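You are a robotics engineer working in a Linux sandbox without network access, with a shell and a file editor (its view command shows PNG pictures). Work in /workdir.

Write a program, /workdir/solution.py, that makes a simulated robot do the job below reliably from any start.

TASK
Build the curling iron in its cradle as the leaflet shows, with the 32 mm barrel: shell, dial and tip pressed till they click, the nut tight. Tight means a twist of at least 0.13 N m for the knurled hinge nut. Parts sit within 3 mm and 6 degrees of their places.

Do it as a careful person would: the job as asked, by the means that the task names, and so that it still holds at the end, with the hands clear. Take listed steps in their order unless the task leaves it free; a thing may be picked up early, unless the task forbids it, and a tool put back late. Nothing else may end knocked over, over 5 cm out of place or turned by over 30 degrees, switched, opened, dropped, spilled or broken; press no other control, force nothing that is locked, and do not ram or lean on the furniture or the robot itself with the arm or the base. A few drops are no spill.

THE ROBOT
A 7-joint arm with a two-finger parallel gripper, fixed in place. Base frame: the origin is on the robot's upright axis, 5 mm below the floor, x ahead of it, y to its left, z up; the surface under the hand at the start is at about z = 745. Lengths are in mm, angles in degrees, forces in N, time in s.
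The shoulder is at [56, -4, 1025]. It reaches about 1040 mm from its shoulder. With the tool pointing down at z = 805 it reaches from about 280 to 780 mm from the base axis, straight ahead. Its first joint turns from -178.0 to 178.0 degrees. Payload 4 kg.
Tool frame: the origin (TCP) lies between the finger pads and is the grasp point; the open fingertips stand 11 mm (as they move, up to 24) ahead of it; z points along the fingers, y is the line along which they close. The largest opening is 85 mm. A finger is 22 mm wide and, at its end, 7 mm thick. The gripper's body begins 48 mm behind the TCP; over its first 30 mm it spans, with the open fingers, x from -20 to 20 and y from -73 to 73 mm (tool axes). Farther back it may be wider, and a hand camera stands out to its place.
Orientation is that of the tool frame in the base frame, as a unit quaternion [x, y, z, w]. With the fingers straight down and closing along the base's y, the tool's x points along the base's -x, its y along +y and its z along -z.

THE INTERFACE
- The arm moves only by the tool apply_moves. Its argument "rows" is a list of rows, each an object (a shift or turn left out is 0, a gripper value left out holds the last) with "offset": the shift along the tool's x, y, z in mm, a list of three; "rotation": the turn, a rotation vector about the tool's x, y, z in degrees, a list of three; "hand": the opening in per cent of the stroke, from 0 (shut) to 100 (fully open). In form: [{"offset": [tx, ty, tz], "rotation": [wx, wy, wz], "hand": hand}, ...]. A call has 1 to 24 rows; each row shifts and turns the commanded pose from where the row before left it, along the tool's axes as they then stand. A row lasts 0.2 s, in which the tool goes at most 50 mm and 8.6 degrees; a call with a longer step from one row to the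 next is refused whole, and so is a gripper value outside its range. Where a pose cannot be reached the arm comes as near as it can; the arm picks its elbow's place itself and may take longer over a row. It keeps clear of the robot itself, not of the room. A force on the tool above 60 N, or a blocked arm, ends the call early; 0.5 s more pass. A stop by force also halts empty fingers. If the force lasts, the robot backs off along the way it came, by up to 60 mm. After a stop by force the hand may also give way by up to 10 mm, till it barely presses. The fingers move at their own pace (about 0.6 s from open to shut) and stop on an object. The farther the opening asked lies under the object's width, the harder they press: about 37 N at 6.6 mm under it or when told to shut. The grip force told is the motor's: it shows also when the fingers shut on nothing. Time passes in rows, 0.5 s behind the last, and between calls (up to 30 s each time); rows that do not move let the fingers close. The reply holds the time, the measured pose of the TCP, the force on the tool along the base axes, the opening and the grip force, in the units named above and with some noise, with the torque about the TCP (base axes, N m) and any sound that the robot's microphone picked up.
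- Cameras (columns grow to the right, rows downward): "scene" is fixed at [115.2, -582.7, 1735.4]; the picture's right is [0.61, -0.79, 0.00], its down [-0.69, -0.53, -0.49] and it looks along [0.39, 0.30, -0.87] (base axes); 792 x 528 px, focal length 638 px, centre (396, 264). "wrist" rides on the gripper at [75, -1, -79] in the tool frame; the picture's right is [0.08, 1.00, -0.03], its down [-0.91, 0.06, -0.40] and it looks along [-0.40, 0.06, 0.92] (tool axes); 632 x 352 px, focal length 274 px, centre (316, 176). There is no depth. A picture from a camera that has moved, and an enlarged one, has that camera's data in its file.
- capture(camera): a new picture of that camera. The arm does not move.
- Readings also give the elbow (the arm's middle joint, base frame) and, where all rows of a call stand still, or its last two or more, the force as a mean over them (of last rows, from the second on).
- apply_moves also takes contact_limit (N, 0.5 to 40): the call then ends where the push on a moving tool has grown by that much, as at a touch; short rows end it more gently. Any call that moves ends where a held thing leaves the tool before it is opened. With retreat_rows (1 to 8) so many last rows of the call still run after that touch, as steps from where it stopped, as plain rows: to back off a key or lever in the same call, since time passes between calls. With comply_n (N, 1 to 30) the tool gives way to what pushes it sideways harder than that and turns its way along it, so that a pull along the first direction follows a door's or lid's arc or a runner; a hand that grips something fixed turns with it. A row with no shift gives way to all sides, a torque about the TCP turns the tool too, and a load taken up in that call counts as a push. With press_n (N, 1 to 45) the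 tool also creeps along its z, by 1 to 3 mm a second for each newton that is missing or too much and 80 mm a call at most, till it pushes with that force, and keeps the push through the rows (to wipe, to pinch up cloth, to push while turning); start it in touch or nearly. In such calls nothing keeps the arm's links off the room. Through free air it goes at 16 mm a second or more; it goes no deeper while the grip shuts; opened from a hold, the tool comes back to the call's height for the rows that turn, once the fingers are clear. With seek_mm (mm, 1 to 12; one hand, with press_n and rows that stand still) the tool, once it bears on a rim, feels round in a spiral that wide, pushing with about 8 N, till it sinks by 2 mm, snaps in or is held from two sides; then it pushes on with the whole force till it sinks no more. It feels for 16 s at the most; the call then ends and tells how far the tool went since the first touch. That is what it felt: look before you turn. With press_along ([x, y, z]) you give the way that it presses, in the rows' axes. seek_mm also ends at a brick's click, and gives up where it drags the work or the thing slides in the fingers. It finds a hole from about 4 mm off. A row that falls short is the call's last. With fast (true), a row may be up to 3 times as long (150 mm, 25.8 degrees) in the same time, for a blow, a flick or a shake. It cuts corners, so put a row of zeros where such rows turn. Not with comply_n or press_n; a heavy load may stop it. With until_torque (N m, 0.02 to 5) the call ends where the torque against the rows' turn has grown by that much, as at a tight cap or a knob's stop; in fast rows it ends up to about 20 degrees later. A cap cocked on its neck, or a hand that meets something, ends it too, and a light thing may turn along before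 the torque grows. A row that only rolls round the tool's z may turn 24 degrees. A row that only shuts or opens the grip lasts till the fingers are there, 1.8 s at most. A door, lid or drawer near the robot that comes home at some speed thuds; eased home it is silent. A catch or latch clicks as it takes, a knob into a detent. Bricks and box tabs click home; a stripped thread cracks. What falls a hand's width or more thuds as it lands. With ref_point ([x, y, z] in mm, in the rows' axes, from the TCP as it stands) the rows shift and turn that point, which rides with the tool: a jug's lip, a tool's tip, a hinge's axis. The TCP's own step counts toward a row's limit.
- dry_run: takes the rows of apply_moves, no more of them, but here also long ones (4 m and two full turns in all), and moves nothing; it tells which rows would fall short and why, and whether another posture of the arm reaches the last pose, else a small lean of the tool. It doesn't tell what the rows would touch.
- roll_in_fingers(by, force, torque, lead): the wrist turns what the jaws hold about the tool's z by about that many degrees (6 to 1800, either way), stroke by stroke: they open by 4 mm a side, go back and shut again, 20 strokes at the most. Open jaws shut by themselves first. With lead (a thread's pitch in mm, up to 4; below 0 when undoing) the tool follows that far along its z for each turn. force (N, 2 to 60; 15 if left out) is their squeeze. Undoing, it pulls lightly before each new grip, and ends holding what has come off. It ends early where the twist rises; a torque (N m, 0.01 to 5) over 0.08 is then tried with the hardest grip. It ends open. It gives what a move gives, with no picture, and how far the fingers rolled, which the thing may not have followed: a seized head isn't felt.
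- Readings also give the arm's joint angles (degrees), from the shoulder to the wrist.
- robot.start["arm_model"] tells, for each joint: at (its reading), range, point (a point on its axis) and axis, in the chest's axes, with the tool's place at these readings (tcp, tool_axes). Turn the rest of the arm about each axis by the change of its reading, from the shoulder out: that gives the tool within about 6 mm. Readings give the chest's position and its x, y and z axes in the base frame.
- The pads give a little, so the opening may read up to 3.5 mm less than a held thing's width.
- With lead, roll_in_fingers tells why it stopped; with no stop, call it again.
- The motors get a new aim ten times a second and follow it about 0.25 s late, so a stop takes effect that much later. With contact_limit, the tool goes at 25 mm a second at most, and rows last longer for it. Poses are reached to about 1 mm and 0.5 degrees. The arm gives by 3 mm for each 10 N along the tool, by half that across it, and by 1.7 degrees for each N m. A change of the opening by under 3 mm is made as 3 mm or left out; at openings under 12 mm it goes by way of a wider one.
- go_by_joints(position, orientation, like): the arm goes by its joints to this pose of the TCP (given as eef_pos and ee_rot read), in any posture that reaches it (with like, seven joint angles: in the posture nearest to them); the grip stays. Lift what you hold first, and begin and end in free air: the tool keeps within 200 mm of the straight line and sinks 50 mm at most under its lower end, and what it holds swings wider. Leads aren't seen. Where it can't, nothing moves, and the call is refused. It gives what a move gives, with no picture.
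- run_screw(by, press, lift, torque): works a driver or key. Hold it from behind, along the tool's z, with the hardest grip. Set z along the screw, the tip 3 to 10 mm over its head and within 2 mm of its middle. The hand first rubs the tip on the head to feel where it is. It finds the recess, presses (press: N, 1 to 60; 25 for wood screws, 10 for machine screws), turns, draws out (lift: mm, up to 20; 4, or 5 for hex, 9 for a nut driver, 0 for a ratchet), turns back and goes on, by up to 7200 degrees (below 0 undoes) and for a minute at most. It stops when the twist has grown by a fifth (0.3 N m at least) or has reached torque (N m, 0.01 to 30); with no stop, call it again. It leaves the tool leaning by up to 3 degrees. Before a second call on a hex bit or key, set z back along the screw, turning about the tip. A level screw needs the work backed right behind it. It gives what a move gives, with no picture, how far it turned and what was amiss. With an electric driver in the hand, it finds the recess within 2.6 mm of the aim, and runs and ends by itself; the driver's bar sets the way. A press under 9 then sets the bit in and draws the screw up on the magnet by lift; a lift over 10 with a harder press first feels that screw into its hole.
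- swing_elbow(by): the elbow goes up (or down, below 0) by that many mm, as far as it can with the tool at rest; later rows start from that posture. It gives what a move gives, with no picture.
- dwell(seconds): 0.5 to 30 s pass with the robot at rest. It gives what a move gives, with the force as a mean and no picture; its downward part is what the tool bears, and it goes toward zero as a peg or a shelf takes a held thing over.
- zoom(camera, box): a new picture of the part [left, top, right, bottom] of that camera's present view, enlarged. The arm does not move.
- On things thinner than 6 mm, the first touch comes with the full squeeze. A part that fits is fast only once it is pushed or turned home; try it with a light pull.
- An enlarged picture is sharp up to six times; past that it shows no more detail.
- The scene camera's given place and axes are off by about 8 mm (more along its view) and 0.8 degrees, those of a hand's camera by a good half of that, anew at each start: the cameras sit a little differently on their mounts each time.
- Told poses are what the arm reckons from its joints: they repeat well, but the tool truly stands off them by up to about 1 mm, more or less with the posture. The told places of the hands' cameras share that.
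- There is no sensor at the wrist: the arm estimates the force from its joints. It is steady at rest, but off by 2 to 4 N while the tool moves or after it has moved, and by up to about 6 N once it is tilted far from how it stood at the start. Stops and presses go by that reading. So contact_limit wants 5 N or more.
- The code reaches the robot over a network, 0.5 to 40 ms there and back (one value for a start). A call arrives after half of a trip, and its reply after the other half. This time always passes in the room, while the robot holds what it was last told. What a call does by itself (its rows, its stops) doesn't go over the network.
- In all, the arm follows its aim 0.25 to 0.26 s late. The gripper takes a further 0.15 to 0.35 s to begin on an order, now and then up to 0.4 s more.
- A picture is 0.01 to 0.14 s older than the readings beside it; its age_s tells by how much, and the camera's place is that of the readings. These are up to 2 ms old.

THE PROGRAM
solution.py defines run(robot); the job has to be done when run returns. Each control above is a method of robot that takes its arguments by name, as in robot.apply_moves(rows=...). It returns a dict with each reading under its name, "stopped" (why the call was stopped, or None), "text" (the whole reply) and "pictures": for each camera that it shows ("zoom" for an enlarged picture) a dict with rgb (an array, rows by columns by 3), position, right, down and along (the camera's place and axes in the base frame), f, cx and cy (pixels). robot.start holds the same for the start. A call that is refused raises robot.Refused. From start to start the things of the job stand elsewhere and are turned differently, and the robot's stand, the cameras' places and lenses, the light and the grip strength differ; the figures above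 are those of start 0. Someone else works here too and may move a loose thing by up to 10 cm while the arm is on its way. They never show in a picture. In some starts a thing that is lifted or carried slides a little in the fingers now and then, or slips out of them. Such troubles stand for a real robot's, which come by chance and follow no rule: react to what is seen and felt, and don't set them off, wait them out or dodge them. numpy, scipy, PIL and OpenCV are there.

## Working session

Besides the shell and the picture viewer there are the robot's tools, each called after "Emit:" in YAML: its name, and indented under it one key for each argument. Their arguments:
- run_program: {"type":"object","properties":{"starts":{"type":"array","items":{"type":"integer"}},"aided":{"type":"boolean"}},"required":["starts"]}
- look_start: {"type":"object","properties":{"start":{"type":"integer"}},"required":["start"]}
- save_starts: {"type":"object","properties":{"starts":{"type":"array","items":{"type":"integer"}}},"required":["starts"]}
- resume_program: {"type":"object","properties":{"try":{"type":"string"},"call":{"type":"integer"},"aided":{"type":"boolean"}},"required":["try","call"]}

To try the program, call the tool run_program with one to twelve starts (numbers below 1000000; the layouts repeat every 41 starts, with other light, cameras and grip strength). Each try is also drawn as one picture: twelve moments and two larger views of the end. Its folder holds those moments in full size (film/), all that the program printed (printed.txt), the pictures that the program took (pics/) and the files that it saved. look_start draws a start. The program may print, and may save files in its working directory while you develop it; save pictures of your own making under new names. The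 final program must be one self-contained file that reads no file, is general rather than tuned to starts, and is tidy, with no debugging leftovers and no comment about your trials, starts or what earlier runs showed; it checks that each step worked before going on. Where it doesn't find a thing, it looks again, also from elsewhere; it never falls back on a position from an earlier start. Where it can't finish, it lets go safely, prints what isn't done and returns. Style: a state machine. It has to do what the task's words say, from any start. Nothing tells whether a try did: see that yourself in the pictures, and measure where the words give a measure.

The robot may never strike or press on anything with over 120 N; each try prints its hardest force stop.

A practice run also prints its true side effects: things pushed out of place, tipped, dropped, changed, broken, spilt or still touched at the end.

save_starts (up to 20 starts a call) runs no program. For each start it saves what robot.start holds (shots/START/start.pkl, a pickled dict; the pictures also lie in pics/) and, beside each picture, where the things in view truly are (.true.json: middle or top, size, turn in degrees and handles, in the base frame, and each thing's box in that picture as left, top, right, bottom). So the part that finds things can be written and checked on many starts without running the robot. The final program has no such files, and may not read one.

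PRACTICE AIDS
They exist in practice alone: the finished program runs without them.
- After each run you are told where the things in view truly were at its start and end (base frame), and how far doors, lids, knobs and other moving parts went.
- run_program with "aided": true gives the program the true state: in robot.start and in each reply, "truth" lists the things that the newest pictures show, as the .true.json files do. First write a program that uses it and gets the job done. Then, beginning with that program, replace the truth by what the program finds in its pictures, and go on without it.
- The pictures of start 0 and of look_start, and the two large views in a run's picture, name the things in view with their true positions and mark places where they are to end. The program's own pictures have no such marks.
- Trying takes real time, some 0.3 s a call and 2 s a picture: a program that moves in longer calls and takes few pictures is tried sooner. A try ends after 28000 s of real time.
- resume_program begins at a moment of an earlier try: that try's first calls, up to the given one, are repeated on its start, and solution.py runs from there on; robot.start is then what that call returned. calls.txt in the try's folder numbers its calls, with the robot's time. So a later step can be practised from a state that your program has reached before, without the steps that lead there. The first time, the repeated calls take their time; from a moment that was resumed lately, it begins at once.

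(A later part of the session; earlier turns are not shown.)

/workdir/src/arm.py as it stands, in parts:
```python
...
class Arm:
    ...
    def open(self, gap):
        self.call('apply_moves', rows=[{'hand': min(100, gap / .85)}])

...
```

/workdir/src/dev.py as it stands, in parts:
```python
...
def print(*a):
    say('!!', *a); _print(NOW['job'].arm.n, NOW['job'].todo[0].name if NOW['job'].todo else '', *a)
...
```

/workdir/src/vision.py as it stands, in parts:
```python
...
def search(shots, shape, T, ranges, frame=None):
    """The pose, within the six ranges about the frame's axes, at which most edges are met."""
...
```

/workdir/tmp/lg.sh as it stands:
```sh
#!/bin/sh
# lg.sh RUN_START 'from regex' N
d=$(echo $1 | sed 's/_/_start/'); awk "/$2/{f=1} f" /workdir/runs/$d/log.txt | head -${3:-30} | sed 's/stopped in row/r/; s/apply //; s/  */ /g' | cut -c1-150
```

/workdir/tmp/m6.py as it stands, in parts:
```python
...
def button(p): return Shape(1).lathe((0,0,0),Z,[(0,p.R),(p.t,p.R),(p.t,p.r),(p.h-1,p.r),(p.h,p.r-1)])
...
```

Emit:
run_program:
  starts: [69,70,71,73,74,75,76,77,78,79,113,121]
  aided: true

```text
start 69: the program ran to its end; ended at 846 s after 682 calls; force stops 0; side effects: none; picture: runs/074_start69/film.png
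truly, at the start (base frame, mm): lower handle shell middle [601.0, -553.0, 758.0], turned -139.0 degrees; medium barrel middle [697.0, 151.0, 750.0], turned 92.0 degrees; control board middle [425.0, -391.0, 752.0], turned -20.0 degrees; cord swivel middle [435.0, -508.0, 743.0], turned -117.0 degrees; power button middle [590.0, -19.0, 743.0], turned 159.0 degrees; iron clamp middle [465.0, -155.0, 747.0], turned 111.0 degrees; upper handle shell middle [367.0, -511.0, 742.0], turned -87.0 degrees; heat dial middle [495.0, 47.0, 741.0], turned -6.0 degrees; knurled hinge nut middle [663.0, -445.0, 741.0], turned -64.0 degrees; cool tip middle [565.0, 144.0, 749.0], turned -167.0 degrees
truly, at the end (base frame, mm): lower handle shell middle [646.0, -276.0, 775.0], turned -103.0 degrees; medium barrel middle [677.0, -136.0, 768.0], turned -103.0 degrees; control board middle [512.0, -426.0, 752.0], turned -121.0 degrees; cord swivel middle [623.0, -373.0, 767.0], turned -103.0 degrees; power button middle [497.0, -452.0, 756.0], turned -136.0 degrees; iron clamp middle [465.0, -155.0, 747.0], turned 111.0 degrees; upper handle shell middle [367.0, -511.0, 742.0], turned -87.0 degrees; heat dial middle [495.0, 47.0, 741.0], turned -6.0 degrees; knurled hinge nut middle [663.0, -445.0, 741.0], turned -64.0 degrees; cool tip middle [565.0, 144.0, 749.0], turned -167.0 degrees
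418 button check: the button does not sit as it should
442 button approach: the button is no longer where it was
557 button approach: the button is no longer where it was
679 button approach: the button is no longer where it was
682 button Not done: button, upper shell, dial, clamp, nut, tip.
cpu 96

start 70: the program ran to its end; ended at 1118 s after 806 calls; force stops 0; side effects: none; picture: runs/074_start70/film.png
truly, at the start (base frame, mm): lower handle shell middle [168.0, -808.0, 768.0], turned 127.0 degrees; medium barrel middle [700.0, -170.0, 760.0], turned 50.0 degrees; control board middle [526.0, -541.0, 761.0], turned 35.0 degrees; cord swivel middle [13.0, -722.0, 752.0], turned -178.0 degrees; power button middle [83.0, -571.0, 753.0], turned -47.0 degrees; iron clamp middle [373.0, -338.0, 757.0], turned 83.0 degrees; upper handle shell middle [205.0, -528.0, 752.0], turned -71.0 degrees; heat dial middle [765.0, 3.0, 750.0], turned -102.0 degrees; knurled hinge nut middle [537.0, -241.0, 750.0], turned -67.0 degrees; cool tip middle [624.0, -42.0, 759.0], turned 134.0 degrees
truly, at the end (base frame, mm): lower handle shell middle [434.0, -485.0, 785.0], turned -137.0 degrees; medium barrel middle [539.0, -386.0, 778.0], turned -154.0 degrees; cord swivel middle [361.0, -552.0, 777.0], turned -137.0 degrees; iron clamp middle [471.0, -427.0, 787.0], turned -137.0 degrees; upper handle shell middle [423.0, -494.0, 786.0], turned -138.0 degrees; heat dial middle [446.0, -474.0, 802.0], turned -137.0 degrees; knurled hinge nut middle [498.0, -425.0, 806.0], turned -22.0 degrees; cool tip middle [612.0, -318.0, 777.0], turned 45.0 degrees
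486 upper shell approach: the upper shell is no longer where it was
806  The curling iron is built.
cpu 71

start 71: the program ran to its end; ended at 1047 s after 735 calls; force stops 0; side effects: none; picture: runs/074_start71/film.png
truly, at the start (base frame, mm): lower handle shell middle [368.0, -751.0, 758.0], turned -94.0 degrees; medium barrel middle [659.0, -58.0, 750.0], turned 53.0 degrees; control board middle [186.0, -574.0, 751.0], turned -114.0 degrees; cord swivel middle [126.0, -446.0, 742.0], turned -39.0 degrees; power button middle [454.0, -30.0, 743.0], turned 85.0 degrees; iron clamp middle [262.0, -306.0, 747.0], turned 65.0 degrees; upper handle shell middle [254.0, -597.0, 742.0], turned -118.0 degrees; heat dial middle [510.0, -154.0, 740.0], turned -60.0 degrees; knurled hinge nut middle [420.0, -549.0, 740.0], turned -117.0 degrees; cool tip middle [510.0, 87.0, 749.0], turned 132.0 degrees
truly, at the end (base frame, mm): lower handle shell middle [407.0, -394.0, 775.0], turned -130.0 degrees; medium barrel middle [499.0, -283.0, 768.0], turned -143.0 degrees; cord swivel middle [344.0, -469.0, 767.0], turned -130.0 degrees; power button middle [380.0, -428.0, 780.0], turned 103.0 degrees; iron clamp middle [436.0, -332.0, 777.0], turned -130.0 degrees; upper handle shell middle [398.0, -405.0, 776.0], turned -130.0 degrees; heat dial middle [418.0, -382.0, 792.0], turned -130.0 degrees; knurled hinge nut middle [463.0, -326.0, 796.0], turned 113.0 degrees; cool tip middle [563.0, -207.0, 768.0], turned -168.0 degrees
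735  The curling iron is built.
cpu 63

start 73: the program ran to its end; ended at 948 s after 676 calls; force stops 0; side effects: none; picture: runs/074_start73/film.png
truly, at the start (base frame, mm): lower handle shell middle [522.0, -416.0, 758.0], turned -157.0 degrees; medium barrel middle [575.0, 182.0, 750.0], turned 74.0 degrees; control board middle [354.0, -61.0, 751.0], turned 72.0 degrees; cord swivel middle [327.0, -340.0, 742.0], turned -146.0 degrees; power button middle [357.0, -450.0, 743.0], turned 47.0 degrees; iron clamp middle [404.0, -122.0, 747.0], turned -96.0 degrees; upper handle shell middle [349.0, -499.0, 742.0], turned 163.0 degrees; heat dial middle [444.0, 100.0, 741.0], turned -173.0 degrees; knurled hinge nut middle [472.0, -68.0, 741.0], turned -166.0 degrees; cool tip middle [466.0, 312.0, 749.0], turned -170.0 degrees; leaflet middle [851.0, -78.0, 866.0], turned -103.0 degrees
truly, at the end (base frame, mm): lower handle shell middle [556.0, -189.0, 775.0], turned -101.0 degrees; medium barrel middle [583.0, -47.0, 768.0], turned -180.0 degrees; cord swivel middle [537.0, -286.0, 767.0], turned -100.0 degrees; power button middle [548.0, -233.0, 780.0], turned 125.0 degrees; iron clamp middle [551.0, -120.0, 777.0], turned -101.0 degrees; upper handle shell middle [553.0, -202.0, 776.0], turned -100.0 degrees; cool tip middle [601.0, 51.0, 768.0], turned -102.0 degrees
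266 swivel approach: the swivel is no longer where it was
676  The curling iron is built.
cpu 63

start 74: the program ran to its end; ended at 1106 s after 785 calls; force stops 0; side effects: none; picture: runs/074_start74/film.png
truly, at the start (base frame, mm): lower handle shell middle [128.0, -842.0, 770.0], turned 9.0 degrees; medium barrel middle [551.0, -300.0, 762.0], turned 39.0 degrees; control board middle [-10.0, -558.0, 763.0], turned 13.0 degrees; cord swivel middle [122.0, -372.0, 754.0], turned 49.0 degrees; power button middle [33.0, -696.0, 755.0], turned 78.0 degrees; iron clamp middle [184.0, -398.0, 759.0], turned -130.0 degrees; upper handle shell middle [71.0, -785.0, 754.0], turned -170.0 degrees; heat dial middle [309.0, -411.0, 752.0], turned -8.0 degrees; knurled hinge nut middle [317.0, -256.0, 752.0], turned -9.0 degrees; cool tip middle [511.0, -159.0, 761.0], turned 154.0 degrees
truly, at the end (base frame, mm): lower handle shell middle [246.0, -574.0, 787.0], turned -144.0 degrees; medium barrel middle [363.0, -490.0, 780.0], turned 135.0 degrees; cord swivel middle [166.0, -632.0, 779.0], turned -144.0 degrees; power button middle [211.0, -600.0, 792.0], turned 114.0 degrees; iron clamp middle [290.0, -521.0, 789.0], turned -145.0 degrees; upper handle shell middle [235.0, -582.0, 788.0], turned -144.0 degrees; heat dial middle [260.0, -565.0, 804.0], turned -145.0 degrees; knurled hinge nut middle [318.0, -522.0, 808.0], turned 28.0 degrees; cool tip middle [444.0, -431.0, 779.0], turned -35.0 degrees
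493 upper shell carry: the upper shell slid in the fingers
785  The curling iron is built.
cpu 75

start 75: the program ran to its end; ended at 972 s after 665 calls; force stops 0; side effects: none; picture: runs/074_start75/film.png
truly, at the start (base frame, mm): lower handle shell middle [730.0, -551.0, 768.0], turned -170.0 degrees; medium barrel middle [508.0, 182.0, 760.0], turned 81.0 degrees; control board middle [320.0, -536.0, 761.0], turned 78.0 degrees; cord swivel middle [277.0, -460.0, 752.0], turned 126.0 degrees; power button middle [327.0, 110.0, 753.0], turned -16.0 degrees; iron clamp middle [352.0, -137.0, 757.0], turned 76.0 degrees; upper handle shell middle [508.0, -513.0, 752.0], turned -63.0 degrees; heat dial middle [414.0, -422.0, 750.0], turned -156.0 degrees; knurled hinge nut middle [457.0, 360.0, 750.0], turned -37.0 degrees; cool tip middle [320.0, 305.0, 759.0], turned -136.0 degrees; leaflet middle [718.0, -265.0, 876.0], turned -92.0 degrees
truly, at the end (base frame, mm): lower handle shell middle [521.0, -215.0, 785.0], turned -93.0 degrees; medium barrel middle [528.0, -71.0, 778.0], turned -157.0 degrees; cord swivel middle [516.0, -314.0, 777.0], turned -93.0 degrees; power button middle [519.0, -259.0, 790.0], turned 70.0 degrees; iron clamp middle [507.0, -147.0, 787.0], turned -93.0 degrees; upper handle shell middle [520.0, -229.0, 786.0], turned -93.0 degrees; heat dial middle [522.0, -199.0, 802.0], turned -93.0 degrees; cool tip middle [532.0, 28.0, 777.0], turned 110.0 degrees; leaflet middle [718.0, -265.0, 876.0], turned -92.0 degrees
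665  The curling iron is built.
cpu 64

start 76: the program ran to its end; ended at 1074 s after 749 calls; force stops 0; side effects: none; picture: runs/074_start76/film.png
truly, at the start (base frame, mm): lower handle shell middle [457.0, -657.0, 761.0], turned 137.0 degrees; medium barrel middle [522.0, 110.0, 753.0], turned 65.0 degrees; control board middle [543.0, -336.0, 754.0], turned 88.0 degrees; cord swivel middle [211.0, -523.0, 745.0], turned 40.0 degrees; power button middle [434.0, 292.0, 746.0], turned 121.0 degrees; iron clamp middle [288.0, -243.0, 749.0], turned -98.0 degrees; upper handle shell middle [303.0, -626.0, 745.0], turned -128.0 degrees; heat dial middle [314.0, 34.0, 743.0], turned 164.0 degrees; knurled hinge nut middle [531.0, -428.0, 743.0], turned 117.0 degrees; cool tip middle [501.0, 278.0, 752.0], turned -158.0 degrees; thin barrel middle [426.0, 161.0, 751.0], turned 38.0 degrees; leaflet middle [729.0, -290.0, 869.0], turned -100.0 degrees; thick barrel middle [616.0, 144.0, 755.0], turned 56.0 degrees
truly, at the end (base frame, mm): lower handle shell middle [467.0, -273.0, 778.0], turned -104.0 degrees; medium barrel middle [501.0, -133.0, 770.0], turned 177.0 degrees; cord swivel middle [444.0, -369.0, 770.0], turned -104.0 degrees; power button middle [458.0, -315.0, 782.0], turned -164.0 degrees; iron clamp middle [467.0, -204.0, 780.0], turned -104.0 degrees; upper handle shell middle [464.0, -287.0, 779.0], turned -104.0 degrees; heat dial middle [471.0, -257.0, 794.0], turned -103.0 degrees; knurled hinge nut middle [488.0, -187.0, 799.0], turned -165.0 degrees; cool tip middle [523.0, -36.0, 770.0], turned 128.0 degrees; leaflet middle [729.0, -290.0, 869.0], turned -100.0 degrees
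289 swivel take: stopped in row 2: the held thing left the tool; the commanded pose is now the measured one
749  The curling iron is built.
cpu 68

start 77: the program ran to its end; ended at 1003 s after 706 calls; force stops 0; side effects: none; picture: runs/074_start77/film.png
truly, at the start (base frame, mm): lower handle shell middle [352.0, -708.0, 762.0], turned 10.0 degrees; medium barrel middle [621.0, -70.0, 754.0], turned 43.0 degrees; control board middle [186.0, -422.0, 755.0], turned -52.0 degrees; cord swivel middle [101.0, -531.0, 746.0], turned 135.0 degrees; power button middle [82.0, -456.0, 747.0], turned -115.0 degrees; iron clamp middle [366.0, -204.0, 751.0], turned 66.0 degrees; upper handle shell middle [178.0, -613.0, 746.0], turned -13.0 degrees; heat dial middle [681.0, 157.0, 744.0], turned -34.0 degrees; knurled hinge nut middle [515.0, -143.0, 744.0], turned 92.0 degrees; cool tip middle [525.0, 96.0, 753.0], turned 153.0 degrees
truly, at the end (base frame, mm): lower handle shell middle [415.0, -384.0, 779.0], turned -131.0 degrees; medium barrel middle [510.0, -276.0, 772.0], turned -154.0 degrees; cord swivel middle [351.0, -458.0, 771.0], turned -131.0 degrees; iron clamp middle [447.0, -323.0, 781.0], turned -132.0 degrees; upper handle shell middle [406.0, -395.0, 780.0], turned -131.0 degrees; heat dial middle [426.0, -372.0, 796.0], turned -131.0 degrees; knurled hinge nut middle [473.0, -318.0, 800.0], turned 8.0 degrees; cool tip middle [575.0, -201.0, 771.0], turned -170.0 degrees
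706  The curling iron is built.
cpu 62

start 78: the program ran to its end; ended at 1095 s after 797 calls; force stops 0; side effects: none; picture: runs/074_start78/film.png
truly, at the start (base frame, mm): lower handle shell middle [417.0, -613.0, 768.0], turned -106.0 degrees; medium barrel middle [525.0, 153.0, 760.0], turned 73.0 degrees; control board middle [319.0, -489.0, 761.0], turned -89.0 degrees; cord swivel middle [208.0, -433.0, 752.0], turned 135.0 degrees; power button middle [202.0, -562.0, 753.0], turned -179.0 degrees; iron clamp middle [338.0, -173.0, 757.0], turned -88.0 degrees; upper handle shell middle [525.0, -583.0, 752.0], turned -86.0 degrees; heat dial middle [381.0, 161.0, 751.0], turned -122.0 degrees; knurled hinge nut middle [305.0, -20.0, 751.0], turned -154.0 degrees; cool tip middle [363.0, 261.0, 759.0], turned -134.0 degrees; leaflet middle [737.0, -196.0, 876.0], turned -120.0 degrees; thick barrel middle [558.0, 52.0, 763.0], turned 54.0 degrees
truly, at the end (base frame, mm): lower handle shell middle [464.0, -295.0, 785.0], turned -103.0 degrees; medium barrel middle [496.0, -155.0, 778.0], turned 167.0 degrees; cord swivel middle [442.0, -392.0, 777.0], turned -103.0 degrees; iron clamp middle [463.0, -226.0, 787.0], turned -103.0 degrees; upper handle shell middle [461.0, -308.0, 786.0], turned -103.0 degrees; heat dial middle [468.0, -279.0, 802.0], turned -103.0 degrees; knurled hinge nut middle [484.0, -209.0, 806.0], turned -76.0 degrees; cool tip middle [519.0, -58.0, 778.0], turned -160.0 degrees
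279 swivel approach: the swivel is no longer where it was
797  The curling iron is built.
cpu 69

start 79: the program ran to its end; ended at 1161 s after 991 calls; force stops 0; side effects: none; picture: runs/074_start79/film.png
truly, at the start (base frame, mm): lower handle shell middle [270.0, -718.0, 755.0], turned 130.0 degrees; medium barrel middle [706.0, -181.0, 747.0], turned 31.0 degrees; control board middle [131.0, -566.0, 748.0], turned 85.0 degrees; cord swivel middle [51.0, -523.0, 739.0], turned 37.0 degrees; power button middle [562.0, -306.0, 740.0], turned 71.0 degrees; iron clamp middle [263.0, -376.0, 744.0], turned -138.0 degrees; upper handle shell middle [0.0, -701.0, 739.0], turned -89.0 degrees; heat dial middle [324.0, -660.0, 737.0], turned -103.0 degrees; knurled hinge nut middle [503.0, -148.0, 737.0], turned -26.0 degrees; cool tip middle [616.0, -40.0, 746.0], turned 175.0 degrees
truly, at the end (base frame, mm): lower handle shell middle [394.0, -514.0, 772.0], turned -139.0 degrees; medium barrel middle [502.0, -418.0, 764.0], turned -138.0 degrees; control board middle [385.0, -522.0, 773.0], turned -139.0 degrees; cord swivel middle [320.0, -579.0, 764.0], turned -139.0 degrees; power button middle [362.0, -542.0, 777.0], turned 83.0 degrees; iron clamp middle [263.0, -376.0, 744.0], turned -138.0 degrees; upper handle shell middle [384.0, -523.0, 773.0], turned -139.0 degrees; heat dial middle [129.0, -513.0, 741.0], turned -126.0 degrees; knurled hinge nut middle [503.0, -148.0, 737.0], turned -26.0 degrees; cool tip middle [616.0, -40.0, 746.0], turned 175.0 degrees
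130 lower shell approach: the lower shell is no longer where it was
531 dial set_down: stopped in row 7: the held thing left the tool; the commanded pose is now the measured one
644 dial approach: the dial is no longer where it was
977 dial take: the fingers did not get hold of the dial
990 dial take: the fingers did not get hold of the dial
991 dial Not done: dial, clamp, nut, tip.
cpu 129

start 113: the program ran to its end; ended at 1067 s after 766 calls; force stops 0; side effects: none; picture: runs/074_start113/film.png
truly, at the start (base frame, mm): lower handle shell middle [479.0, -535.0, 771.0], turned 83.0 degrees; medium barrel middle [502.0, 179.0, 763.0], turned 89.0 degrees; control board middle [637.0, -193.0, 765.0], turned 86.0 degrees; cord swivel middle [713.0, -480.0, 755.0], turned -30.0 degrees; power button middle [680.0, -50.0, 756.0], turned -54.0 degrees; iron clamp middle [389.0, -207.0, 760.0], turned 101.0 degrees; upper handle shell middle [326.0, -411.0, 755.0], turned 162.0 degrees; heat dial middle [292.0, -468.0, 754.0], turned 51.0 degrees; knurled hinge nut middle [573.0, -184.0, 754.0], turned 147.0 degrees; cool tip middle [381.0, 177.0, 762.0], turned 165.0 degrees; thin barrel middle [439.0, 187.0, 762.0], turned 84.0 degrees; thick barrel middle [624.0, 213.0, 766.0], turned 54.0 degrees; leaflet middle [805.0, -235.0, 879.0], turned -96.0 degrees
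truly, at the end (base frame, mm): lower handle shell middle [512.0, -217.0, 788.0], turned -95.0 degrees; medium barrel middle [525.0, -73.0, 781.0], turned -107.0 degrees; cord swivel middle [504.0, -314.0, 780.0], turned -95.0 degrees; power button middle [509.0, -260.0, 793.0], turned -120.0 degrees; iron clamp middle [501.0, -150.0, 790.0], turned -95.0 degrees; upper handle shell middle [511.0, -231.0, 789.0], turned -95.0 degrees; heat dial middle [514.0, -200.0, 805.0], turned -95.0 degrees; knurled hinge nut middle [520.0, -129.0, 809.0], turned -127.0 degrees; cool tip middle [534.0, 26.0, 781.0], turned 141.0 degrees
766  The curling iron is built.
cpu 64

start 121: the program ran to its end; ended at 1161 s after 807 calls; force stops 0; side effects: none; picture: runs/074_start121/film.png
truly, at the start (base frame, mm): lower handle shell middle [485.0, -585.0, 761.0], turned 54.0 degrees; medium barrel middle [627.0, -239.0, 753.0], turned 50.0 degrees; control board middle [267.0, -841.0, 755.0], turned 33.0 degrees; cord swivel middle [150.0, -499.0, 746.0], turned -98.0 degrees; power button middle [404.0, -174.0, 746.0], turned 148.0 degrees; iron clamp middle [332.0, -384.0, 750.0], turned 40.0 degrees; upper handle shell middle [61.0, -668.0, 745.0], turned 88.0 degrees; heat dial middle [132.0, -611.0, 744.0], turned 65.0 degrees; knurled hinge nut middle [469.0, -152.0, 744.0], turned -169.0 degrees; cool tip middle [521.0, -155.0, 752.0], turned 147.0 degrees; thin barrel middle [564.0, -186.0, 752.0], turned 48.0 degrees
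truly, at the end (base frame, mm): lower handle shell middle [377.0, -563.0, 778.0], turned -132.0 degrees; medium barrel middle [474.0, -457.0, 771.0], turned -171.0 degrees; cord swivel middle [311.0, -638.0, 770.0], turned -132.0 degrees; iron clamp middle [410.0, -503.0, 780.0], turned -133.0 degrees; upper handle shell middle [368.0, -574.0, 779.0], turned -132.0 degrees; heat dial middle [389.0, -552.0, 795.0], turned -132.0 degrees; knurled hinge nut middle [436.0, -498.0, 800.0], turned -120.0 degrees; cool tip middle [541.0, -383.0, 771.0], turned -94.0 degrees
138 lower shell set_down: stopped in row 5: the held thing left the tool; the commanded pose is now the measured one
493 upper shell approach: the upper shell cannot be reached
807  The curling iron is built.
cpu 98
```

```bash
cd /workdir && tmp/lg.sh 074_69 'CHECK board' 95 | cut -c1-150 | head -100
```

```text
283 t363 cpu53 CHECK board 
 #44 sight_cradle cradle 1 1.00 [-0.08 0.29 -0.25 0. 0. 0.02]
 #45 sight_built board 2 0.98 [ 0.14 0.39 0.59 0.17 0.2 -0.57]
 #46 sight_built board 2 0.98 [ 0.14 0.39 0.59 0.17 0.2 -0.57]
291 t371 cpu53 INSPECT swivel 
291 t371 cpu53 APPROACH swivel 
 #47 sight swivel 1 0.92 [ 0.37 -0.27 0.06 -0. 0. -0.35]
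 #48 sight swivel 1 0.93 [ 0.02 0.1 -0.04 -0. 0. -0.03]
299 t384 cpu55 TAKE swivel polar [624. -52. 768. -65. 0. 0.] final True opening 37 width 23.1
 306 F [0.66, 0.95, 0.26] gap 23.6 
 #49 sight_held swivel 2 0.93 [-0.31 -0.04 0. 0. -0. 0.06]
 #50 sight_held swivel 2 0.98 [-1.21 0.17 0.5 -0. -1.52 -0.03]
310 t392 cpu55 CARRY swivel 
 #51 sight_held swivel 2 0.97 [-0.02 -0.07 0. -0. -0. 0.14]
 #52 sight_held swivel 2 0.96 [-0.5 -0.08 -0.04 0. -1.25 0.19]
 #53 sight_cradle cradle 1 0.98 [-0.02 -0.32 0.15 0. 0. -0.04]
316 t398 cpu55 INSERT swivel 
 321 6 err [-0.12 0.59 0.01] rot [-0.1 -0.1 -0.2] F [1.0, 3.1, 3.9] gap 23.6 
321 t405 cpu55 RELEASE swivel 
325 t408 cpu55 CHECK swivel 
 #54 sight_cradle cradle 1 0.99 [0.02 0.21 0.02 0. 0. 0.06]
 #55 sight_built swivel 2 0.98 [-0.71 0.29 1.59 0.42 11.11 -0.02]
 #56 sight_built swivel 2 0.99 [-0.68 0.27 1.85 0.2 12.4 -0.18]
 337 6 err [-5.64 1. 7.51] rot [ 0. -0.3 179.9] F [-0.1, -0.1, 3.7] gap 0.0 
 #57 sight_cradle cradle 1 1.00 [-0.21 0.07 0.17 0. -0. -0. ]
 #58 sight_built swivel 2 0.97 [ 0.23 -0.44 -0.08 -0.33 0.59 -0.05]
 #59 sight_built swivel 2 0.97 [ 0.24 -0.45 -0.08 -0.36 0.59 -0.05]
346 t434 cpu56 INSPECT button 
346 t434 cpu56 APPROACH button 
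 #60 sight button 1 0.99 [-0.49 -0.2 0. 0. -0. 0. ]
 #61 sight button 1 0.99 [-0.23 0.25 0.02 0. -0. 0. ]
353 t445 cpu57 TAKE button polar [530. -2. 766. 2. 0. -0.] final True opening 26 width 11.8
 356 F [0.17, 1.11, 1.16] gap 12.1 
 #62 sight_held button 1 0.95 [-0.87 0.16 -0. -0. 0. -0. ]
 #63 sight_held button 1 0.98 [-0.18 0.08 -1.15 0. -0.87 0. ]
359 t450 cpu57 CARRY button 
 #64 sight_held button 1 0.95 [-0. 0.01 -0. -0. 0. -0. ]
 #65 sight_held button 1 0.93 [ 0.01 0.01 0.52 -0. 2.64 -0. ]
 #66 sight_cradle cradle 1 1.00 [ 0.44 -0.35 0.06 0. 0. -0.03]
 #67 sight_host board 2 0.99 [0.11 0.26 0. 0. 0. 0.19]
367 t460 cpu57 INSERT button 
 372 6 err [-0.11 -0.25 7.11] rot [0.2 0.3 0. ] F [-0.1, 1.9, 1.7] gap 12.1 r 7 
372 t465 cpu57 TWIST button 
 373 40 err [-0.02 0.29 6.51] rot [-0.1 0.6 0.1] F [-0.5, 1.8, 1.6] gap 12.1 
 374 40 err [-0.02 0.29 5.61] rot [ 0.3 0.2 -0.1] F [0.4, 0.8, 3.2] gap 12.1 
 375 40 err [-0.16 0.46 4.61] rot [ 0.3 0. -0.2] F [-0.5, 1.8, 4.6] gap 12.1 
 376 40 err [-0.07 0.07 3.41] rot [0.3 0.4 0.1] F [0.3, 1.7, 5.8] gap 12.1 
 377 40 err [0. 0.19 2.71] rot [0.2 0. 0. ] F [-1.1, 1.0, 6.2] gap 12.1 
 378 40 err [-0.02 0.29 0.91] rot [ 0.1 0.5 -0.1] F [0.0, 1.1, 8.0] gap 12.1 
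 379 40 err [0.51 0.2 0.41] rot [0.2 0.1 0. ] F [0.1, 0.4, 8.2] gap 12.1 
 380 40 err [ 0.28 -0.16 -0.29] rot [ 0.5 0.1 -0.1] F [0.6, 2.7, 8.6] gap 12.1 
 381 40 err [ 0.22 0.13 -1.09] rot [ 0.5 0.1 -0.1] F [0.0, 2.0, 9.5] gap 12.1 
381 t484 cpu57 RELEASE button 
385 t488 cpu57 CHECK button 
 #68 sight_cradle cradle 1 1.00 [-0.22 0.16 -0.26 0. 0. 0.03]
 #69 sight_built button 2 0.99 [-0.67 0.23 2.23 0.8 -0.05 0. ]
 #70 sight_built button 2 0.99 [-0.67 0.23 2.23 0.8 -0.04 0. ]
 396 6 err [ 0.57 0.42 12.11] rot [-0. 0.2 0.1] F [-0.1, 2.0, 1.7] gap 0.0 r 11 
 397 15 err [ 0.65 0.95 11.91] rot [0.1 0.2 0.1] F [0.5, 3.1, 3.3] gap 0.0 r 10 
 #71 sight_cradle cradle 1 1.00 [ 0.23 0.11 -0.19 0. 0. -0.02]
 #72 sight_built button 2 0.99 [-1.33 -0.35 2.26 -1.5 0.53 -0. ]
 #73 sight_built button 2 0.99 [-1.33 -0.36 2.25 -1.59 0.48 0. ]
 409 6 err [ 1.03 1.54 12.01] rot [-0. 0.2 0. ] F [-0.2, 2.0, 2.6] gap 0.0 r 12 
 410 35 err [ 2.24 5.3 11.31] rot [ 1.1 0. -0.1] F [-0.3, 2.2, 5.0] gap 0.0 r 21 
 #74 sight_cradle cradle 1 1.00 [-0.24 0.16 0.21 0. 0. 0.01]
 #75 sight_built button 2 0.96 [-0.69 -0.54 1.49 -9.54 1.02 -0.02]
 #76 sight_built button 2 0.96 [-0.68 -0.54 1.5 -9.51 0.95 -0.2 ]
!! check: the button does not sit as it should
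418 t536 cpu58 RECOVER button 
418 t536 cpu58 APPROACH button 
 #77 sight button 1 1.00 [ 0.13 -0.08 -0.01 -0. 0. 0. ]
 #78 sight button 1 0.97 [-0.07 -0.17 -0.04 -0. 0. -0. ]
425 t546 cpu60 TAKE button polar [689. -32. 806. 64. 7. 5.] final False opening 26 width 11.8
 429 F [-0.62, 2.04, 0.86] gap 12.1 
430 t553 cpu60 SET_DOWN button 
 434 7 F [-0.7, 2.0, 1.4] gap 12.1 r 5 
436 t565 cpu60 INSPECT button 
436 t565 cpu60 APPROACH button 
 #79 sight button 1 0.62 [-5.38 -1.91 0.03 0. -0. 0. ]
!! approach: the button is no longer where it was
442 t574 cpu61 RECOVER button 
442 t574 cpu61 APPROACH button 
442 t574 cpu61 LOOK_FOR_PART button 
 #80 locate button 1 0.68 [-1.25 0.4 0.02 0. 0. -0. ]
 #81 locate button 1 0.63 [ 2.14 -6.9 13.05 -101.5 0. -0. ]
 #82 locate button 1 0.59 [ -0.17 -8.6 4.72 -101.5 -0. 0. ]
 #83 locate button 1 0.58 [ 7.24 4.27 20.95 -0. -168.67 34.32]
 #84 locate button 1 0.75 [-0.82 0.02 -0.01 0. -0. -0. ]
 #85 locate button 1 0.71 [ 8.17 7.32 9.63 -45.47 -80.61 98.66]
 #86 locate button 1 0.75 [-0.59 1.11 0.02 0. 0. 0. ]
 #87 locate button 1 0.75 [ 0.05 -7.32 10.95 -101.5 -0. 0. ]
 #88 locate button 1 0.68 [ 5.36 2.46 12.07 -0. -103.39 21.03]
 #89 locate button 1 0.64 [ 1.16 0.08 0.43 -0. -1.57 0.32]
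 #90 locate button 1 0.72 [ -0.23 3.42 18.98 -180. 0. -0. ]
 #91 locate button 1 0.53 [ -3.98 -0.64 19. 180. -0. -0. ]
```

```bash
cd /workdir && cat > tmp/q67.py <<'EOF'
import re,glob,sys
for f in sorted(sum((glob.glob('runs/%s/log.txt'%a) for a in sys.argv[1:]),[])):
    s=open(f).read();m=re.search(r'TWIST button.*?\n(.*?)\n\d+ t.*?sight_built button 2 \S+ (\[.*?\])',s,re.S)
    if not m: continue
    R=[(float(re.search(r'err \[(.*?)\]',l)[1].split()[2]),float(re.search(r'F \[(.*?)\]',l)[1].split(',')[2])) for l in m[1].split('\n') if 'err' in l]
    print(f[5:-8].replace('start',''),' '.join('%.1f'%a for a,b in R),'F%.0f'%R[-1][1],'z',m[2][1:-1].split()[2])
EOF
python3 tmp/q67.py '06[457]*' '07[24]*'
```

```text
064_266 4.9 4.3 3.0 2.2 1.3 0.5 -0.6 -0.7 F14 z 0.46
064_269 3.2 2.3 1.0 -0.5 -0.5 F8 z 0.36
064_270 6.1 4.9 3.9 2.9 1.9 0.9 0.1 -0.9 F10 z -0.22
064_271 2.8 1.7 0.0 -1.0 F4 z -0.89
064_272 2.5 1.2 -0.2 -0.7 -0.8 F8 z -0.31
064_273 3.5 2.4 1.1 -0.6 -0.6 F7 z 0.22
064_287 4.2 3.0 1.9 1.1 -0.3 -0.8 -0.8 F9 z 0.11
064_288 3.5 2.0 1.0 -0.4 -0.9 F6 z 0.24
064_289 6.1 4.9 4.0 2.9 2.1 1.0 -0.3 -0.7 -0.8 F14 z -0.17
064_290 4.1 2.7 1.2 0.4 -0.8 F5 z -0.13
064_291 6.1 4.7 3.8 2.7 1.8 0.6 -0.6 -0.6 F9 z 0.23
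064_292 5.7 4.5 3.4 2.5 1.8 0.7 -0.4 -1.0 F9 z 0.08
065_293 6.7 5.5 4.8 3.9 3.0 2.2 1.3 0.6 -0.6 -0.8 F15 z -0.27
065_294 5.1 3.8 3.1 2.1 1.3 0.6 -0.1 -1.5 F12 z 0.01
065_295 3.2 2.0 0.5 -0.8 -0.9 F6 z -0.72
065_296 5.5 4.0 3.2 1.8 0.7 -0.4 -0.7 -0.8 F9 z -0.21
065_297 2.4 1.0 -0.5 -0.7 -0.8 F8 z -0.35
065_298 6.1 5.0 3.5 2.4 1.3 0.4 -0.9 F9 z -0.18
065_299 6.8 5.5 4.7 4.0 3.0 2.3 1.5 0.6 -0.3 -1.2 F14 z 0.04
065_300 5.7 4.5 3.4 2.5 1.4 -0.1 -1.1 F6 z -0.07
065_301 4.2 2.6 1.8 0.5 -0.8 -0.9 F8 z 0.02
065_302 4.3 2.6 1.8 0.5 -0.7 -0.8 F8 z -0.07
065_303 6.6 5.2 4.5 3.8 2.9 2.1 1.2 0.2 -0.8 F12 z 0.31
065_329 5.3 3.9 2.6 1.4 -0.0 -0.7 -0.8 F10 z -0.45
067_30 2.8 1.3 -0.3 -0.7 -1.0 F7 z 0.58
067_39 5.3 4.2 3.5 2.4 1.8 0.9 0.3 -0.8 -0.9 F11 z -0.15
072_140 6.4 5.0 4.1 3.0 2.2 1.0 0.1 -1.1 F10 z 0.41
072_30 3.0 2.1 0.4 -0.4 -0.6 -0.8 F11 z 0.02
072_31 4.7 3.8 2.8 1.7 1.0 -0.3 -1.0 F13 z 0.67
072_39 5.4 4.3 3.6 2.8 2.2 1.4 0.6 -0.3 -0.7 -0.7 F12 z -0.22
072_72 4.1 3.4 2.2 1.2 0.0 -0.9 F8 z -0.1
072_80 6.4 5.3 4.5 3.7 2.7 2.2 1.2 0.2 -1.0 F10 z 0.57
074_113 6.4 5.2 3.8 2.9 1.8 0.7 -0.4 -0.4 F10 z 0.06
074_121 1.7 0.4 -0.8 -0.7 F5 z 0.12
074_69 6.5 5.6 4.6 3.4 2.7 0.9 0.4 -0.3 -1.1 F10 z 2.23
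074_70 6.2 4.8 4.2 3.3 2.5 1.7 0.8 -0.2 -1.2 F12 z -0.36
074_71 7.1 6.6 5.3 4.6 3.6 3.0 2.1 1.3 0.3 -0.3 -0.4 F17 z -0.53
074_73 2.6 1.4 -0.2 -0.7 -0.7 F8 z 0.25
074_74 6.5 5.1 4.4 3.6 2.8 2.0 1.1 0.2 -0.7 -1.0 F12 z -0.38
074_75 3.9 2.3 1.4 0.1 -1.0 F7 z -0.4
074_76 6.1 5.1 4.4 3.6 2.8 2.1 1.3 0.4 -0.8 -1.1 F14 z 0.2
074_77 5.3 4.1 3.2 2.0 0.9 -0.7 -1.0 F6 z -0.36
074_78 6.5 4.9 4.5 3.5 2.5 1.6 0.7 -0.3 -1.0 F13 z -0.17
074_79 4.6 3.4 2.3 1.5 0.0 -0.5 -0.5 F11 z -0.01
```

```bash
cd /workdir && tmp/lg.sh 074_79 'APPROACH dial' 400 | grep -v -e ' locate ' -e 'RECOVER' -e INSPECT | cut -c1-150 | head -90
```

```text
510 t592 cpu56 APPROACH dial 
 #92 sight dial 1 1.00 [ 0.29 0.16 -0.01 -0. -0. 0. ]
515 t600 cpu57 APPROACH dial 
 #93 sight dial 1 1.00 [ 0.55 -0.26 0.01 0. -0. 0. ]
 #94 sight dial 1 1.00 [ 0.02 -0.13 -0. 0. -0. 0. ]
522 t611 cpu59 TAKE dial polar [666. -65. 758. -37. -6. -8.] final False opening 36 width 21.5
 529 F [-0.55, 0.21, 1.06] gap 21.8 
530 t619 cpu59 SET_DOWN dial 
 531 F [0.3, 0.1, 1.2] gap 0.0 r 7: the held thing left the tool; the commanded pose is now the measured one 
!! set_down: r 7: the held thing left the tool; the commanded pose is now the measured one
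532 t622 cpu59 APPROACH dial 
532 t622 cpu59 LOOK_FOR_PART dial 
638 t739 cpu73 APPROACH dial 
 #117 sight dial 1 0.73 [ 5.06 -0.02 16.11 0. 179.56 0. ]
!! approach: the dial is no longer where it was
644 t748 cpu75 APPROACH dial 
644 t748 cpu75 LOOK_FOR_PART dial 
787 t917 cpu96 LOOK_ON_WORK dial 
 #154 sight_cradle cradle 1 0.99 [ 0.15 -0.03 0.21 0. -0. 0.01]
 #155 look_on_work dial 2 0.37 [ 0.09 -0.22 -1.7 0.89 -6.75 0.04]
 #156 look_on_work dial 2 0.49 [ 0.39 0.4 0.4 0.39 -2.71 -0.01]
 #157 sight_cradle cradle 1 0.99 [ 0.34 0.1 0.16 0. 0. -0.02]
 #158 look_on_work dial 2 0.47 [ 0.39 0.7 -1.21 -0.34 -2.23 -0. ]
 #159 look_on_work dial 2 0.35 [-0.31 -0.67 -0.8 0.25 0.87 -0.02]
 #160 sight_cradle cradle 1 1.00 [-0.21 -0.18 0.03 0. 0. 0.02]
 #161 look_on_work dial 2 0.30 [-0.46 0.54 -1.15 -0.08 2.93 0.01]
 #162 look_on_work dial 2 0.39 [-1.98 -0.28 -1.03 -0. 3.2 0.02]
816 t952 cpu104 APPROACH dial 
 #163 sight dial 1 0.91 [ 0.57 -0.03 0.12 -0. -0.42 0. ]
 #164 sight dial 1 0.88 [-0.11 -0.01 -0.08 -0. -0.02 0. ]
823 t961 cpu104 TAKE dial polar [705. -74. 756. -8. -0. -0.] final False opening 35 width 20.8
 829 F [-2.42, -1.02, 0.82] gap 20.3 
830 t968 cpu104 SET_DOWN dial 
835 t977 cpu105 APPROACH dial 
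835 t977 cpu105 LOOK_FOR_PART dial 
961 t1122 cpu127 APPROACH dial 
 962 F [-1.68, -0.32, 0.78] gap 28.9 heard: thud
 #199 sight dial 1 0.91 [-6.3 -0.04 0.57 -0. 0.99 0. ]
 #200 sight dial 1 0.91 [-3.75 -0.04 0.22 -0. -1.06 -0. ]
969 t1137 cpu128 TAKE dial polar [635. -71. 765. -68. 0. -0.] final False opening 28 width 14.0
 975 F [-0.56, -2.11, 1.75] gap 0.0 
!! take: the fingers did not get hold of the dial
977 t1144 cpu128 APPROACH dial 
 #201 sight dial 1 0.91 [ 3.25 -0.04 -0. -0. 0.79 0. ]
 #202 sight dial 1 0.79 [-0.88 -0.02 -0.04 -0. -0.76 -0. ]
984 t1152 cpu129 TAKE dial polar [632. -70. 764. -69. 0. -0.] final False opening 28 width 14.0
 988 F [-1.71, -0.3, 0.57] gap 0.0 
!! take: the fingers did not get hold of the dial
990 t1159 cpu129 FINISH dial 
!! Not done: dial, clamp, nut, tip.
```

```bash
cd /workdir && cat tmp/q56.py; python3 tmp/q56.py 074_79 dial | cut -c1-170 | awk 'NR>3' | head -90
```

```text
exec(open('/workdir/tmp/d.py').read())
run,name=sys.argv[1:3]
for i,e in enumerate(load_log(run)):
    if name in e['name'] and e['tag'] in('sight','locate'):
        t=[t for t in e['truth'] or [] if name in t['name']]
        print(i,e['tag'],xyy(e['T']).round(),'%.2f'%e['share'],[(x['centre'],x['yaw'],x['tilt']) for x in t])
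94 sight [ 325. -660.  731. -103.   -0.    0.] 1.00 [([324.0, -660.0, 737.0], -103.0, 0)]
95 locate [ 255. -691.  741. -172.    0.   90.] 0.85 [([253.0, -686.0, 741.0], 8.0, 85)]
96 locate [ 260. -370.  731.   -0.    0.    0.] 0.14 [([253.0, -686.0, 741.0], 8.0, 85)]
97 locate [ -14. -512.  741.   41.   -0.   90.] 0.58 [([253.0, -686.0, 741.0], 8.0, 85)]
98 locate [ 253. -678.  741.    8.   -0.   90.] 0.82 [([253.0, -686.0, 741.0], 8.0, 85)]
99 locate [ -38. -533.  741.   41.   -0.   90.] 0.58 [([253.0, -686.0, 741.0], 8.0, 85)]
100 locate [  -9. -507.  741.   41.   -0.   90.] 0.57 [([253.0, -686.0, 741.0], 8.0, 85)]
101 locate [ 253. -677.  741.   10.    0.   90.] 0.78 [([253.0, -686.0, 741.0], 8.0, 85)]
102 locate [ 273. -369.  745.    0.    0. -180.] 0.19 [([253.0, -686.0, 741.0], 8.0, 85)]
103 locate [ 278. -526.  741. -138.    0.   90.] 0.27 [([253.0, -686.0, 741.0], 8.0, 85)]
104 locate [ 288. -585.  749.  -49.   -0.   90.] 0.86 [([253.0, -686.0, 741.0], 8.0, 85)]
105 locate [ 484. -459.  749.   39.   -0.   90.] 0.54 [([253.0, -686.0, 741.0], 8.0, 85)]
106 locate [ 315. -616.  749.  131.   -0.   90.] 0.64 [([253.0, -686.0, 741.0], 8.0, 85)]
107 locate [ 315. -616.  748.  131.   -0.   90.] 0.65 [([253.0, -686.0, 741.0], 8.0, 85)]
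108 locate [ 382. -498.  749.   39.   -0.   90.] 0.92 [([253.0, -686.0, 741.0], 8.0, 85)]
109 locate [ 333. -524.  748. -138.    0.   90.] 0.30 [([253.0, -686.0, 741.0], 8.0, 85)]
110 locate [ 288. -585.  749.  -49.    0.   90.] 0.83 [([253.0, -686.0, 741.0], 8.0, 85)]
111 locate [ 288. -585.  749.  131.   -0.   90.] 0.57 [([253.0, -686.0, 741.0], 8.0, 85)]
112 locate [ 314. -614.  749.  131.   -0.   90.] 0.63 [([253.0, -686.0, 741.0], 8.0, 85)]
113 locate [ 254. -677.  741.   10.   -0.   90.] 0.74 [([253.0, -686.0, 741.0], 8.0, 85)]
114 locate [ 276. -569.  741.  -49.    0.   90.] 0.68 [([253.0, -686.0, 741.0], 8.0, 85)]
115 locate [738. -93. 741. -72.  -0.  90.] 0.38 [([253.0, -686.0, 741.0], 8.0, 85)]
116 locate [ 569. -326.  741.   44.    0.   90.] 0.89 [([253.0, -686.0, 741.0], 8.0, 85)]
117 sight [ 584. -334.  741. -137.   -0.   90.] 0.73 [([253.0, -686.0, 741.0], 8.0, 85)]
118 locate [ 628. -118.  731.   -0.    0.   -0.] 0.18 [([253.0, -686.0, 741.0], 8.0, 85)]
119 locate [ 582. -357.  741.  124.    0.   90.] 0.58 [([253.0, -686.0, 741.0], 8.0, 85)]
120 locate [595. -51. 731.  -0.  -0.  -0.] 0.06 [([253.0, -686.0, 741.0], 8.0, 85)]
121 locate [ 568. -327.  741.   42.   -0.   90.] 0.87 [([253.0, -686.0, 741.0], 8.0, 85)]
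122 locate [ 503. -147.  745.  -75.    0.  180.] 1.00 [([253.0, -686.0, 741.0], 8.0, 85)]
123 locate [ 562. -157.  741. -161.    0.   90.] 0.42 [([253.0, -686.0, 741.0], 8.0, 85)]
124 locate [ 667. -388.  741.   89.   -0.   90.] 0.21 [([253.0, -686.0, 741.0], 8.0, 85)]
125 locate [ 624. -128.  741. -170.   -0.   90.] 0.27 [([253.0, -686.0, 741.0], 8.0, 85)]
126 locate [ 503. -147.  745.   -0.    0.  180.] 0.99 [([253.0, -686.0, 741.0], 8.0, 85)]
127 locate [ 338. -609.  749. -143.   -0.   90.] 0.64 [([253.0, -686.0, 741.0], 8.0, 85)]
128 locate [ 539. -409.  749.   48.   -0.   90.] 0.54 [([253.0, -686.0, 741.0], 8.0, 85)]
129 locate [ 540. -312.  749.  -50.    0.   90.] 0.40 [([253.0, -686.0, 741.0], 8.0, 85)]
130 locate [ 526. -311.  748.   41.   -0.   90.] 0.38 [([253.0, -686.0, 741.0], 8.0, 85)]
131 locate [ 592. -387.  748. -140.    0.   90.] 0.50 [([253.0, -686.0, 741.0], 8.0, 85)]
132 locate [ 336. -494.  749. -147.    0.   90.] 0.50 [([253.0, -686.0, 741.0], 8.0, 85)]
133 locate [ 338. -609.  749. -141.   -0.   90.] 0.61 [([253.0, -686.0, 741.0], 8.0, 85)]
134 locate [ 411. -475.  749. -102.   -0.   90.] 0.30 [([253.0, -686.0, 741.0], 8.0, 85)]
135 locate [ 526. -311.  749.   41.   -0.   90.] 0.38 [([253.0, -686.0, 741.0], 8.0, 85)]
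136 locate [ 253. -677.  741.    8.   -0.   90.] 0.77 [([253.0, -686.0, 741.0], 8.0, 85)]
137 locate [ 304. -347.  730.   -0.    0.    0.] 0.10 [([253.0, -686.0, 741.0], 8.0, 85)]
138 locate [ 637. -126.  741. -151.   -0.   90.] 0.23 [([253.0, -686.0, 741.0], 8.0, 85)]
139 locate [ 289. -586.  741.  -49.   -0.   90.] 0.83 [([253.0, -686.0, 741.0], 8.0, 85)]
140 locate [ 253. -677.  741.    8.   -0.   90.] 0.78 [([253.0, -686.0, 741.0], 8.0, 85)]
141 locate [ 391. -294.  741.   42.   -0.   90.] 0.58 [([253.0, -686.0, 741.0], 8.0, 85)]
142 locate [ 253. -678.  741.    8.   -0.   90.] 0.77 [([253.0, -686.0, 741.0], 8.0, 85)]
143 locate [ 727. -300.  731.   -0.    0.    0.] 0.12 [([253.0, -686.0, 741.0], 8.0, 85)]
144 locate [ 553. -330.  741.  134.    0.   90.] 0.67 [([253.0, -686.0, 741.0], 8.0, 85)]
145 locate [ 412. -471.  749.   43.   -0.   90.] 0.88 [([253.0, -686.0, 741.0], 8.0, 85)]
146 locate [ 314. -614.  749.  131.   -0.   90.] 0.61 [([253.0, -686.0, 741.0], 8.0, 85)]
147 locate [ 262. -540.  749.   41.    0.   90.] 0.73 [([253.0, -686.0, 741.0], 8.0, 85)]
148 locate [ 315. -616.  748.  131.   -0.   90.] 0.61 [([253.0, -686.0, 741.0], 8.0, 85)]
149 locate [ 587. -370.  749.  135.    0.   90.] 0.52 [([253.0, -686.0, 741.0], 8.0, 85)]
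150 locate [ 262. -540.  748.   41.    0.   90.] 0.74 [([253.0, -686.0, 741.0], 8.0, 85)]
151 locate [ 413. -470.  749.   43.   -0.   90.] 0.80 [([253.0, -686.0, 741.0], 8.0, 85)]
152 locate [ 285. -582.  748.  128.   -0.   90.] 0.63 [([253.0, -686.0, 741.0], 8.0, 85)]
153 locate [ 262. -540.  749.   41.   -0.   90.] 0.73 [([253.0, -686.0, 741.0], 8.0, 85)]
163 sight [ 253. -677.  741.    8.   -0.   90.] 0.91 [([253.0, -686.0, 741.0], 8.0, 85)]
164 sight [ 253. -677.  741.    8.   -0.   90.] 0.88 [([253.0, -686.0, 741.0], 8.0, 85)]
165 locate [ 261. -366.  731.   -0.    0.   -0.] 0.10 [([267.0, -521.0, 1095.0], -66.0, 87)]
166 locate [ 305. -358.  741. -143.    0.   90.] 0.35 [([267.0, -521.0, 1095.0], -66.0, 87)]
167 locate [ 237. -372.  741. -164.    0.   90.] 0.48 [([267.0, -521.0, 1096.0], -66.0, 87)]
168 locate [ 273. -584.  741.   35.   -0.   90.] 0.72 [([267.0, -521.0, 1096.0], -66.0, 87)]
169 locate [ -62. -552.  741. -139.    0.   90.] 0.25 [([-20.0, -555.0, 1096.0], -96.0, 87)]
170 locate [ -77. -565.  741. -138.    0.   90.] 0.26 [([-20.0, -555.0, 1096.0], -96.0, 87)]
171 locate [ -89. -401.  731.    0.    0.   -0.] 0.51 [([-20.0, -555.0, 1096.0], -96.0, 87)]
172 locate [ 263. -368.  731.   -0.   -0.   -0.] 0.11 [([266.0, -522.0, 1095.0], -66.0, 87)]
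173 locate [ 272. -583.  741. -139.   -0.   90.] 0.46 [([266.0, -522.0, 1095.0], -66.0, 87)]
174 locate [ 314. -616.  749.  131.    0.   90.] 0.73 [([266.0, -522.0, 1095.0], -66.0, 87)]
175 locate [ 287. -586.  749.  131.    0.   90.] 0.69 [([266.0, -522.0, 1095.0], -66.0, 87)]
176 locate [ 260. -555.  749.  131.    0.   90.] 0.74 [([266.0, -522.0, 1095.0], -66.0, 87)]
177 locate [ 260. -555.  749.  131.   -0.   90.] 0.73 [([266.0, -522.0, 1095.0], -66.0, 87)]
178 locate [ 314. -616.  749.  132.    0.   90.] 0.68 [([266.0, -522.0, 1095.0], -66.0, 87)]
179 locate [ 293. -512.  749.   43.    0.   90.] 0.68 [([266.0, -522.0, 1095.0], -66.0, 87)]
180 locate [ 523. -433.  749.   24.   -0.   90.] 0.62 [([266.0, -522.0, 1095.0], -66.0, 87)]
181 locate [ 314. -616.  749.  131.    0.   90.] 0.73 [([266.0, -522.0, 1095.0], -67.0, 87)]
182 locate [ 287. -586.  749.  131.    0.   90.] 0.70 [([266.0, -522.0, 1095.0], -67.0, 87)]
183 locate [ 674. -151.  741. -152.   -0.   90.] 0.15 [([598.0, -157.0, 1099.0], 163.0, 88)]
184 locate [727. -91. 741.  18.  -0.  90.] 0.66 [([598.0, -157.0, 1099.0], 163.0, 88)]
185 locate [ 583. -341.  741.   42.    0.   90.] 0.61 [([540.0, -291.0, 1098.0], 148.0, 89)]
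186 locate [ 569. -326.  741.   43.    0.   90.] 0.88 [([540.0, -291.0, 1098.0], 148.0, 89)]
187 locate [ 307. -503.  741. -139.    0.   90.] 0.51 [([195.0, -544.0, 1097.0], 103.0, 88)]
188 locate [ 597. -146.  741. -129.   -0.   90.] 0.17 [([598.0, -156.0, 1099.0], 163.0, 90)]
189 locate [ 674. -389.  731.   -0.    0.    0.] 0.00 [([539.0, -290.0, 1100.0], 148.0, 90)]
190 locate [727. -91. 741.  19.   0.  90.] 0.67 [([598.0, -156.0, 1100.0], 163.0, 90)]
191 locate [ 668. -139.  741.   25.    0.   90.] 0.20 [([598.0, -156.0, 1100.0], 163.0, 90)]
192 locate [ 503. -446.  749.   44.   -0.   90.] 0.57 [([448.0, -404.0, 1099.0], 133.0, 90)]
```

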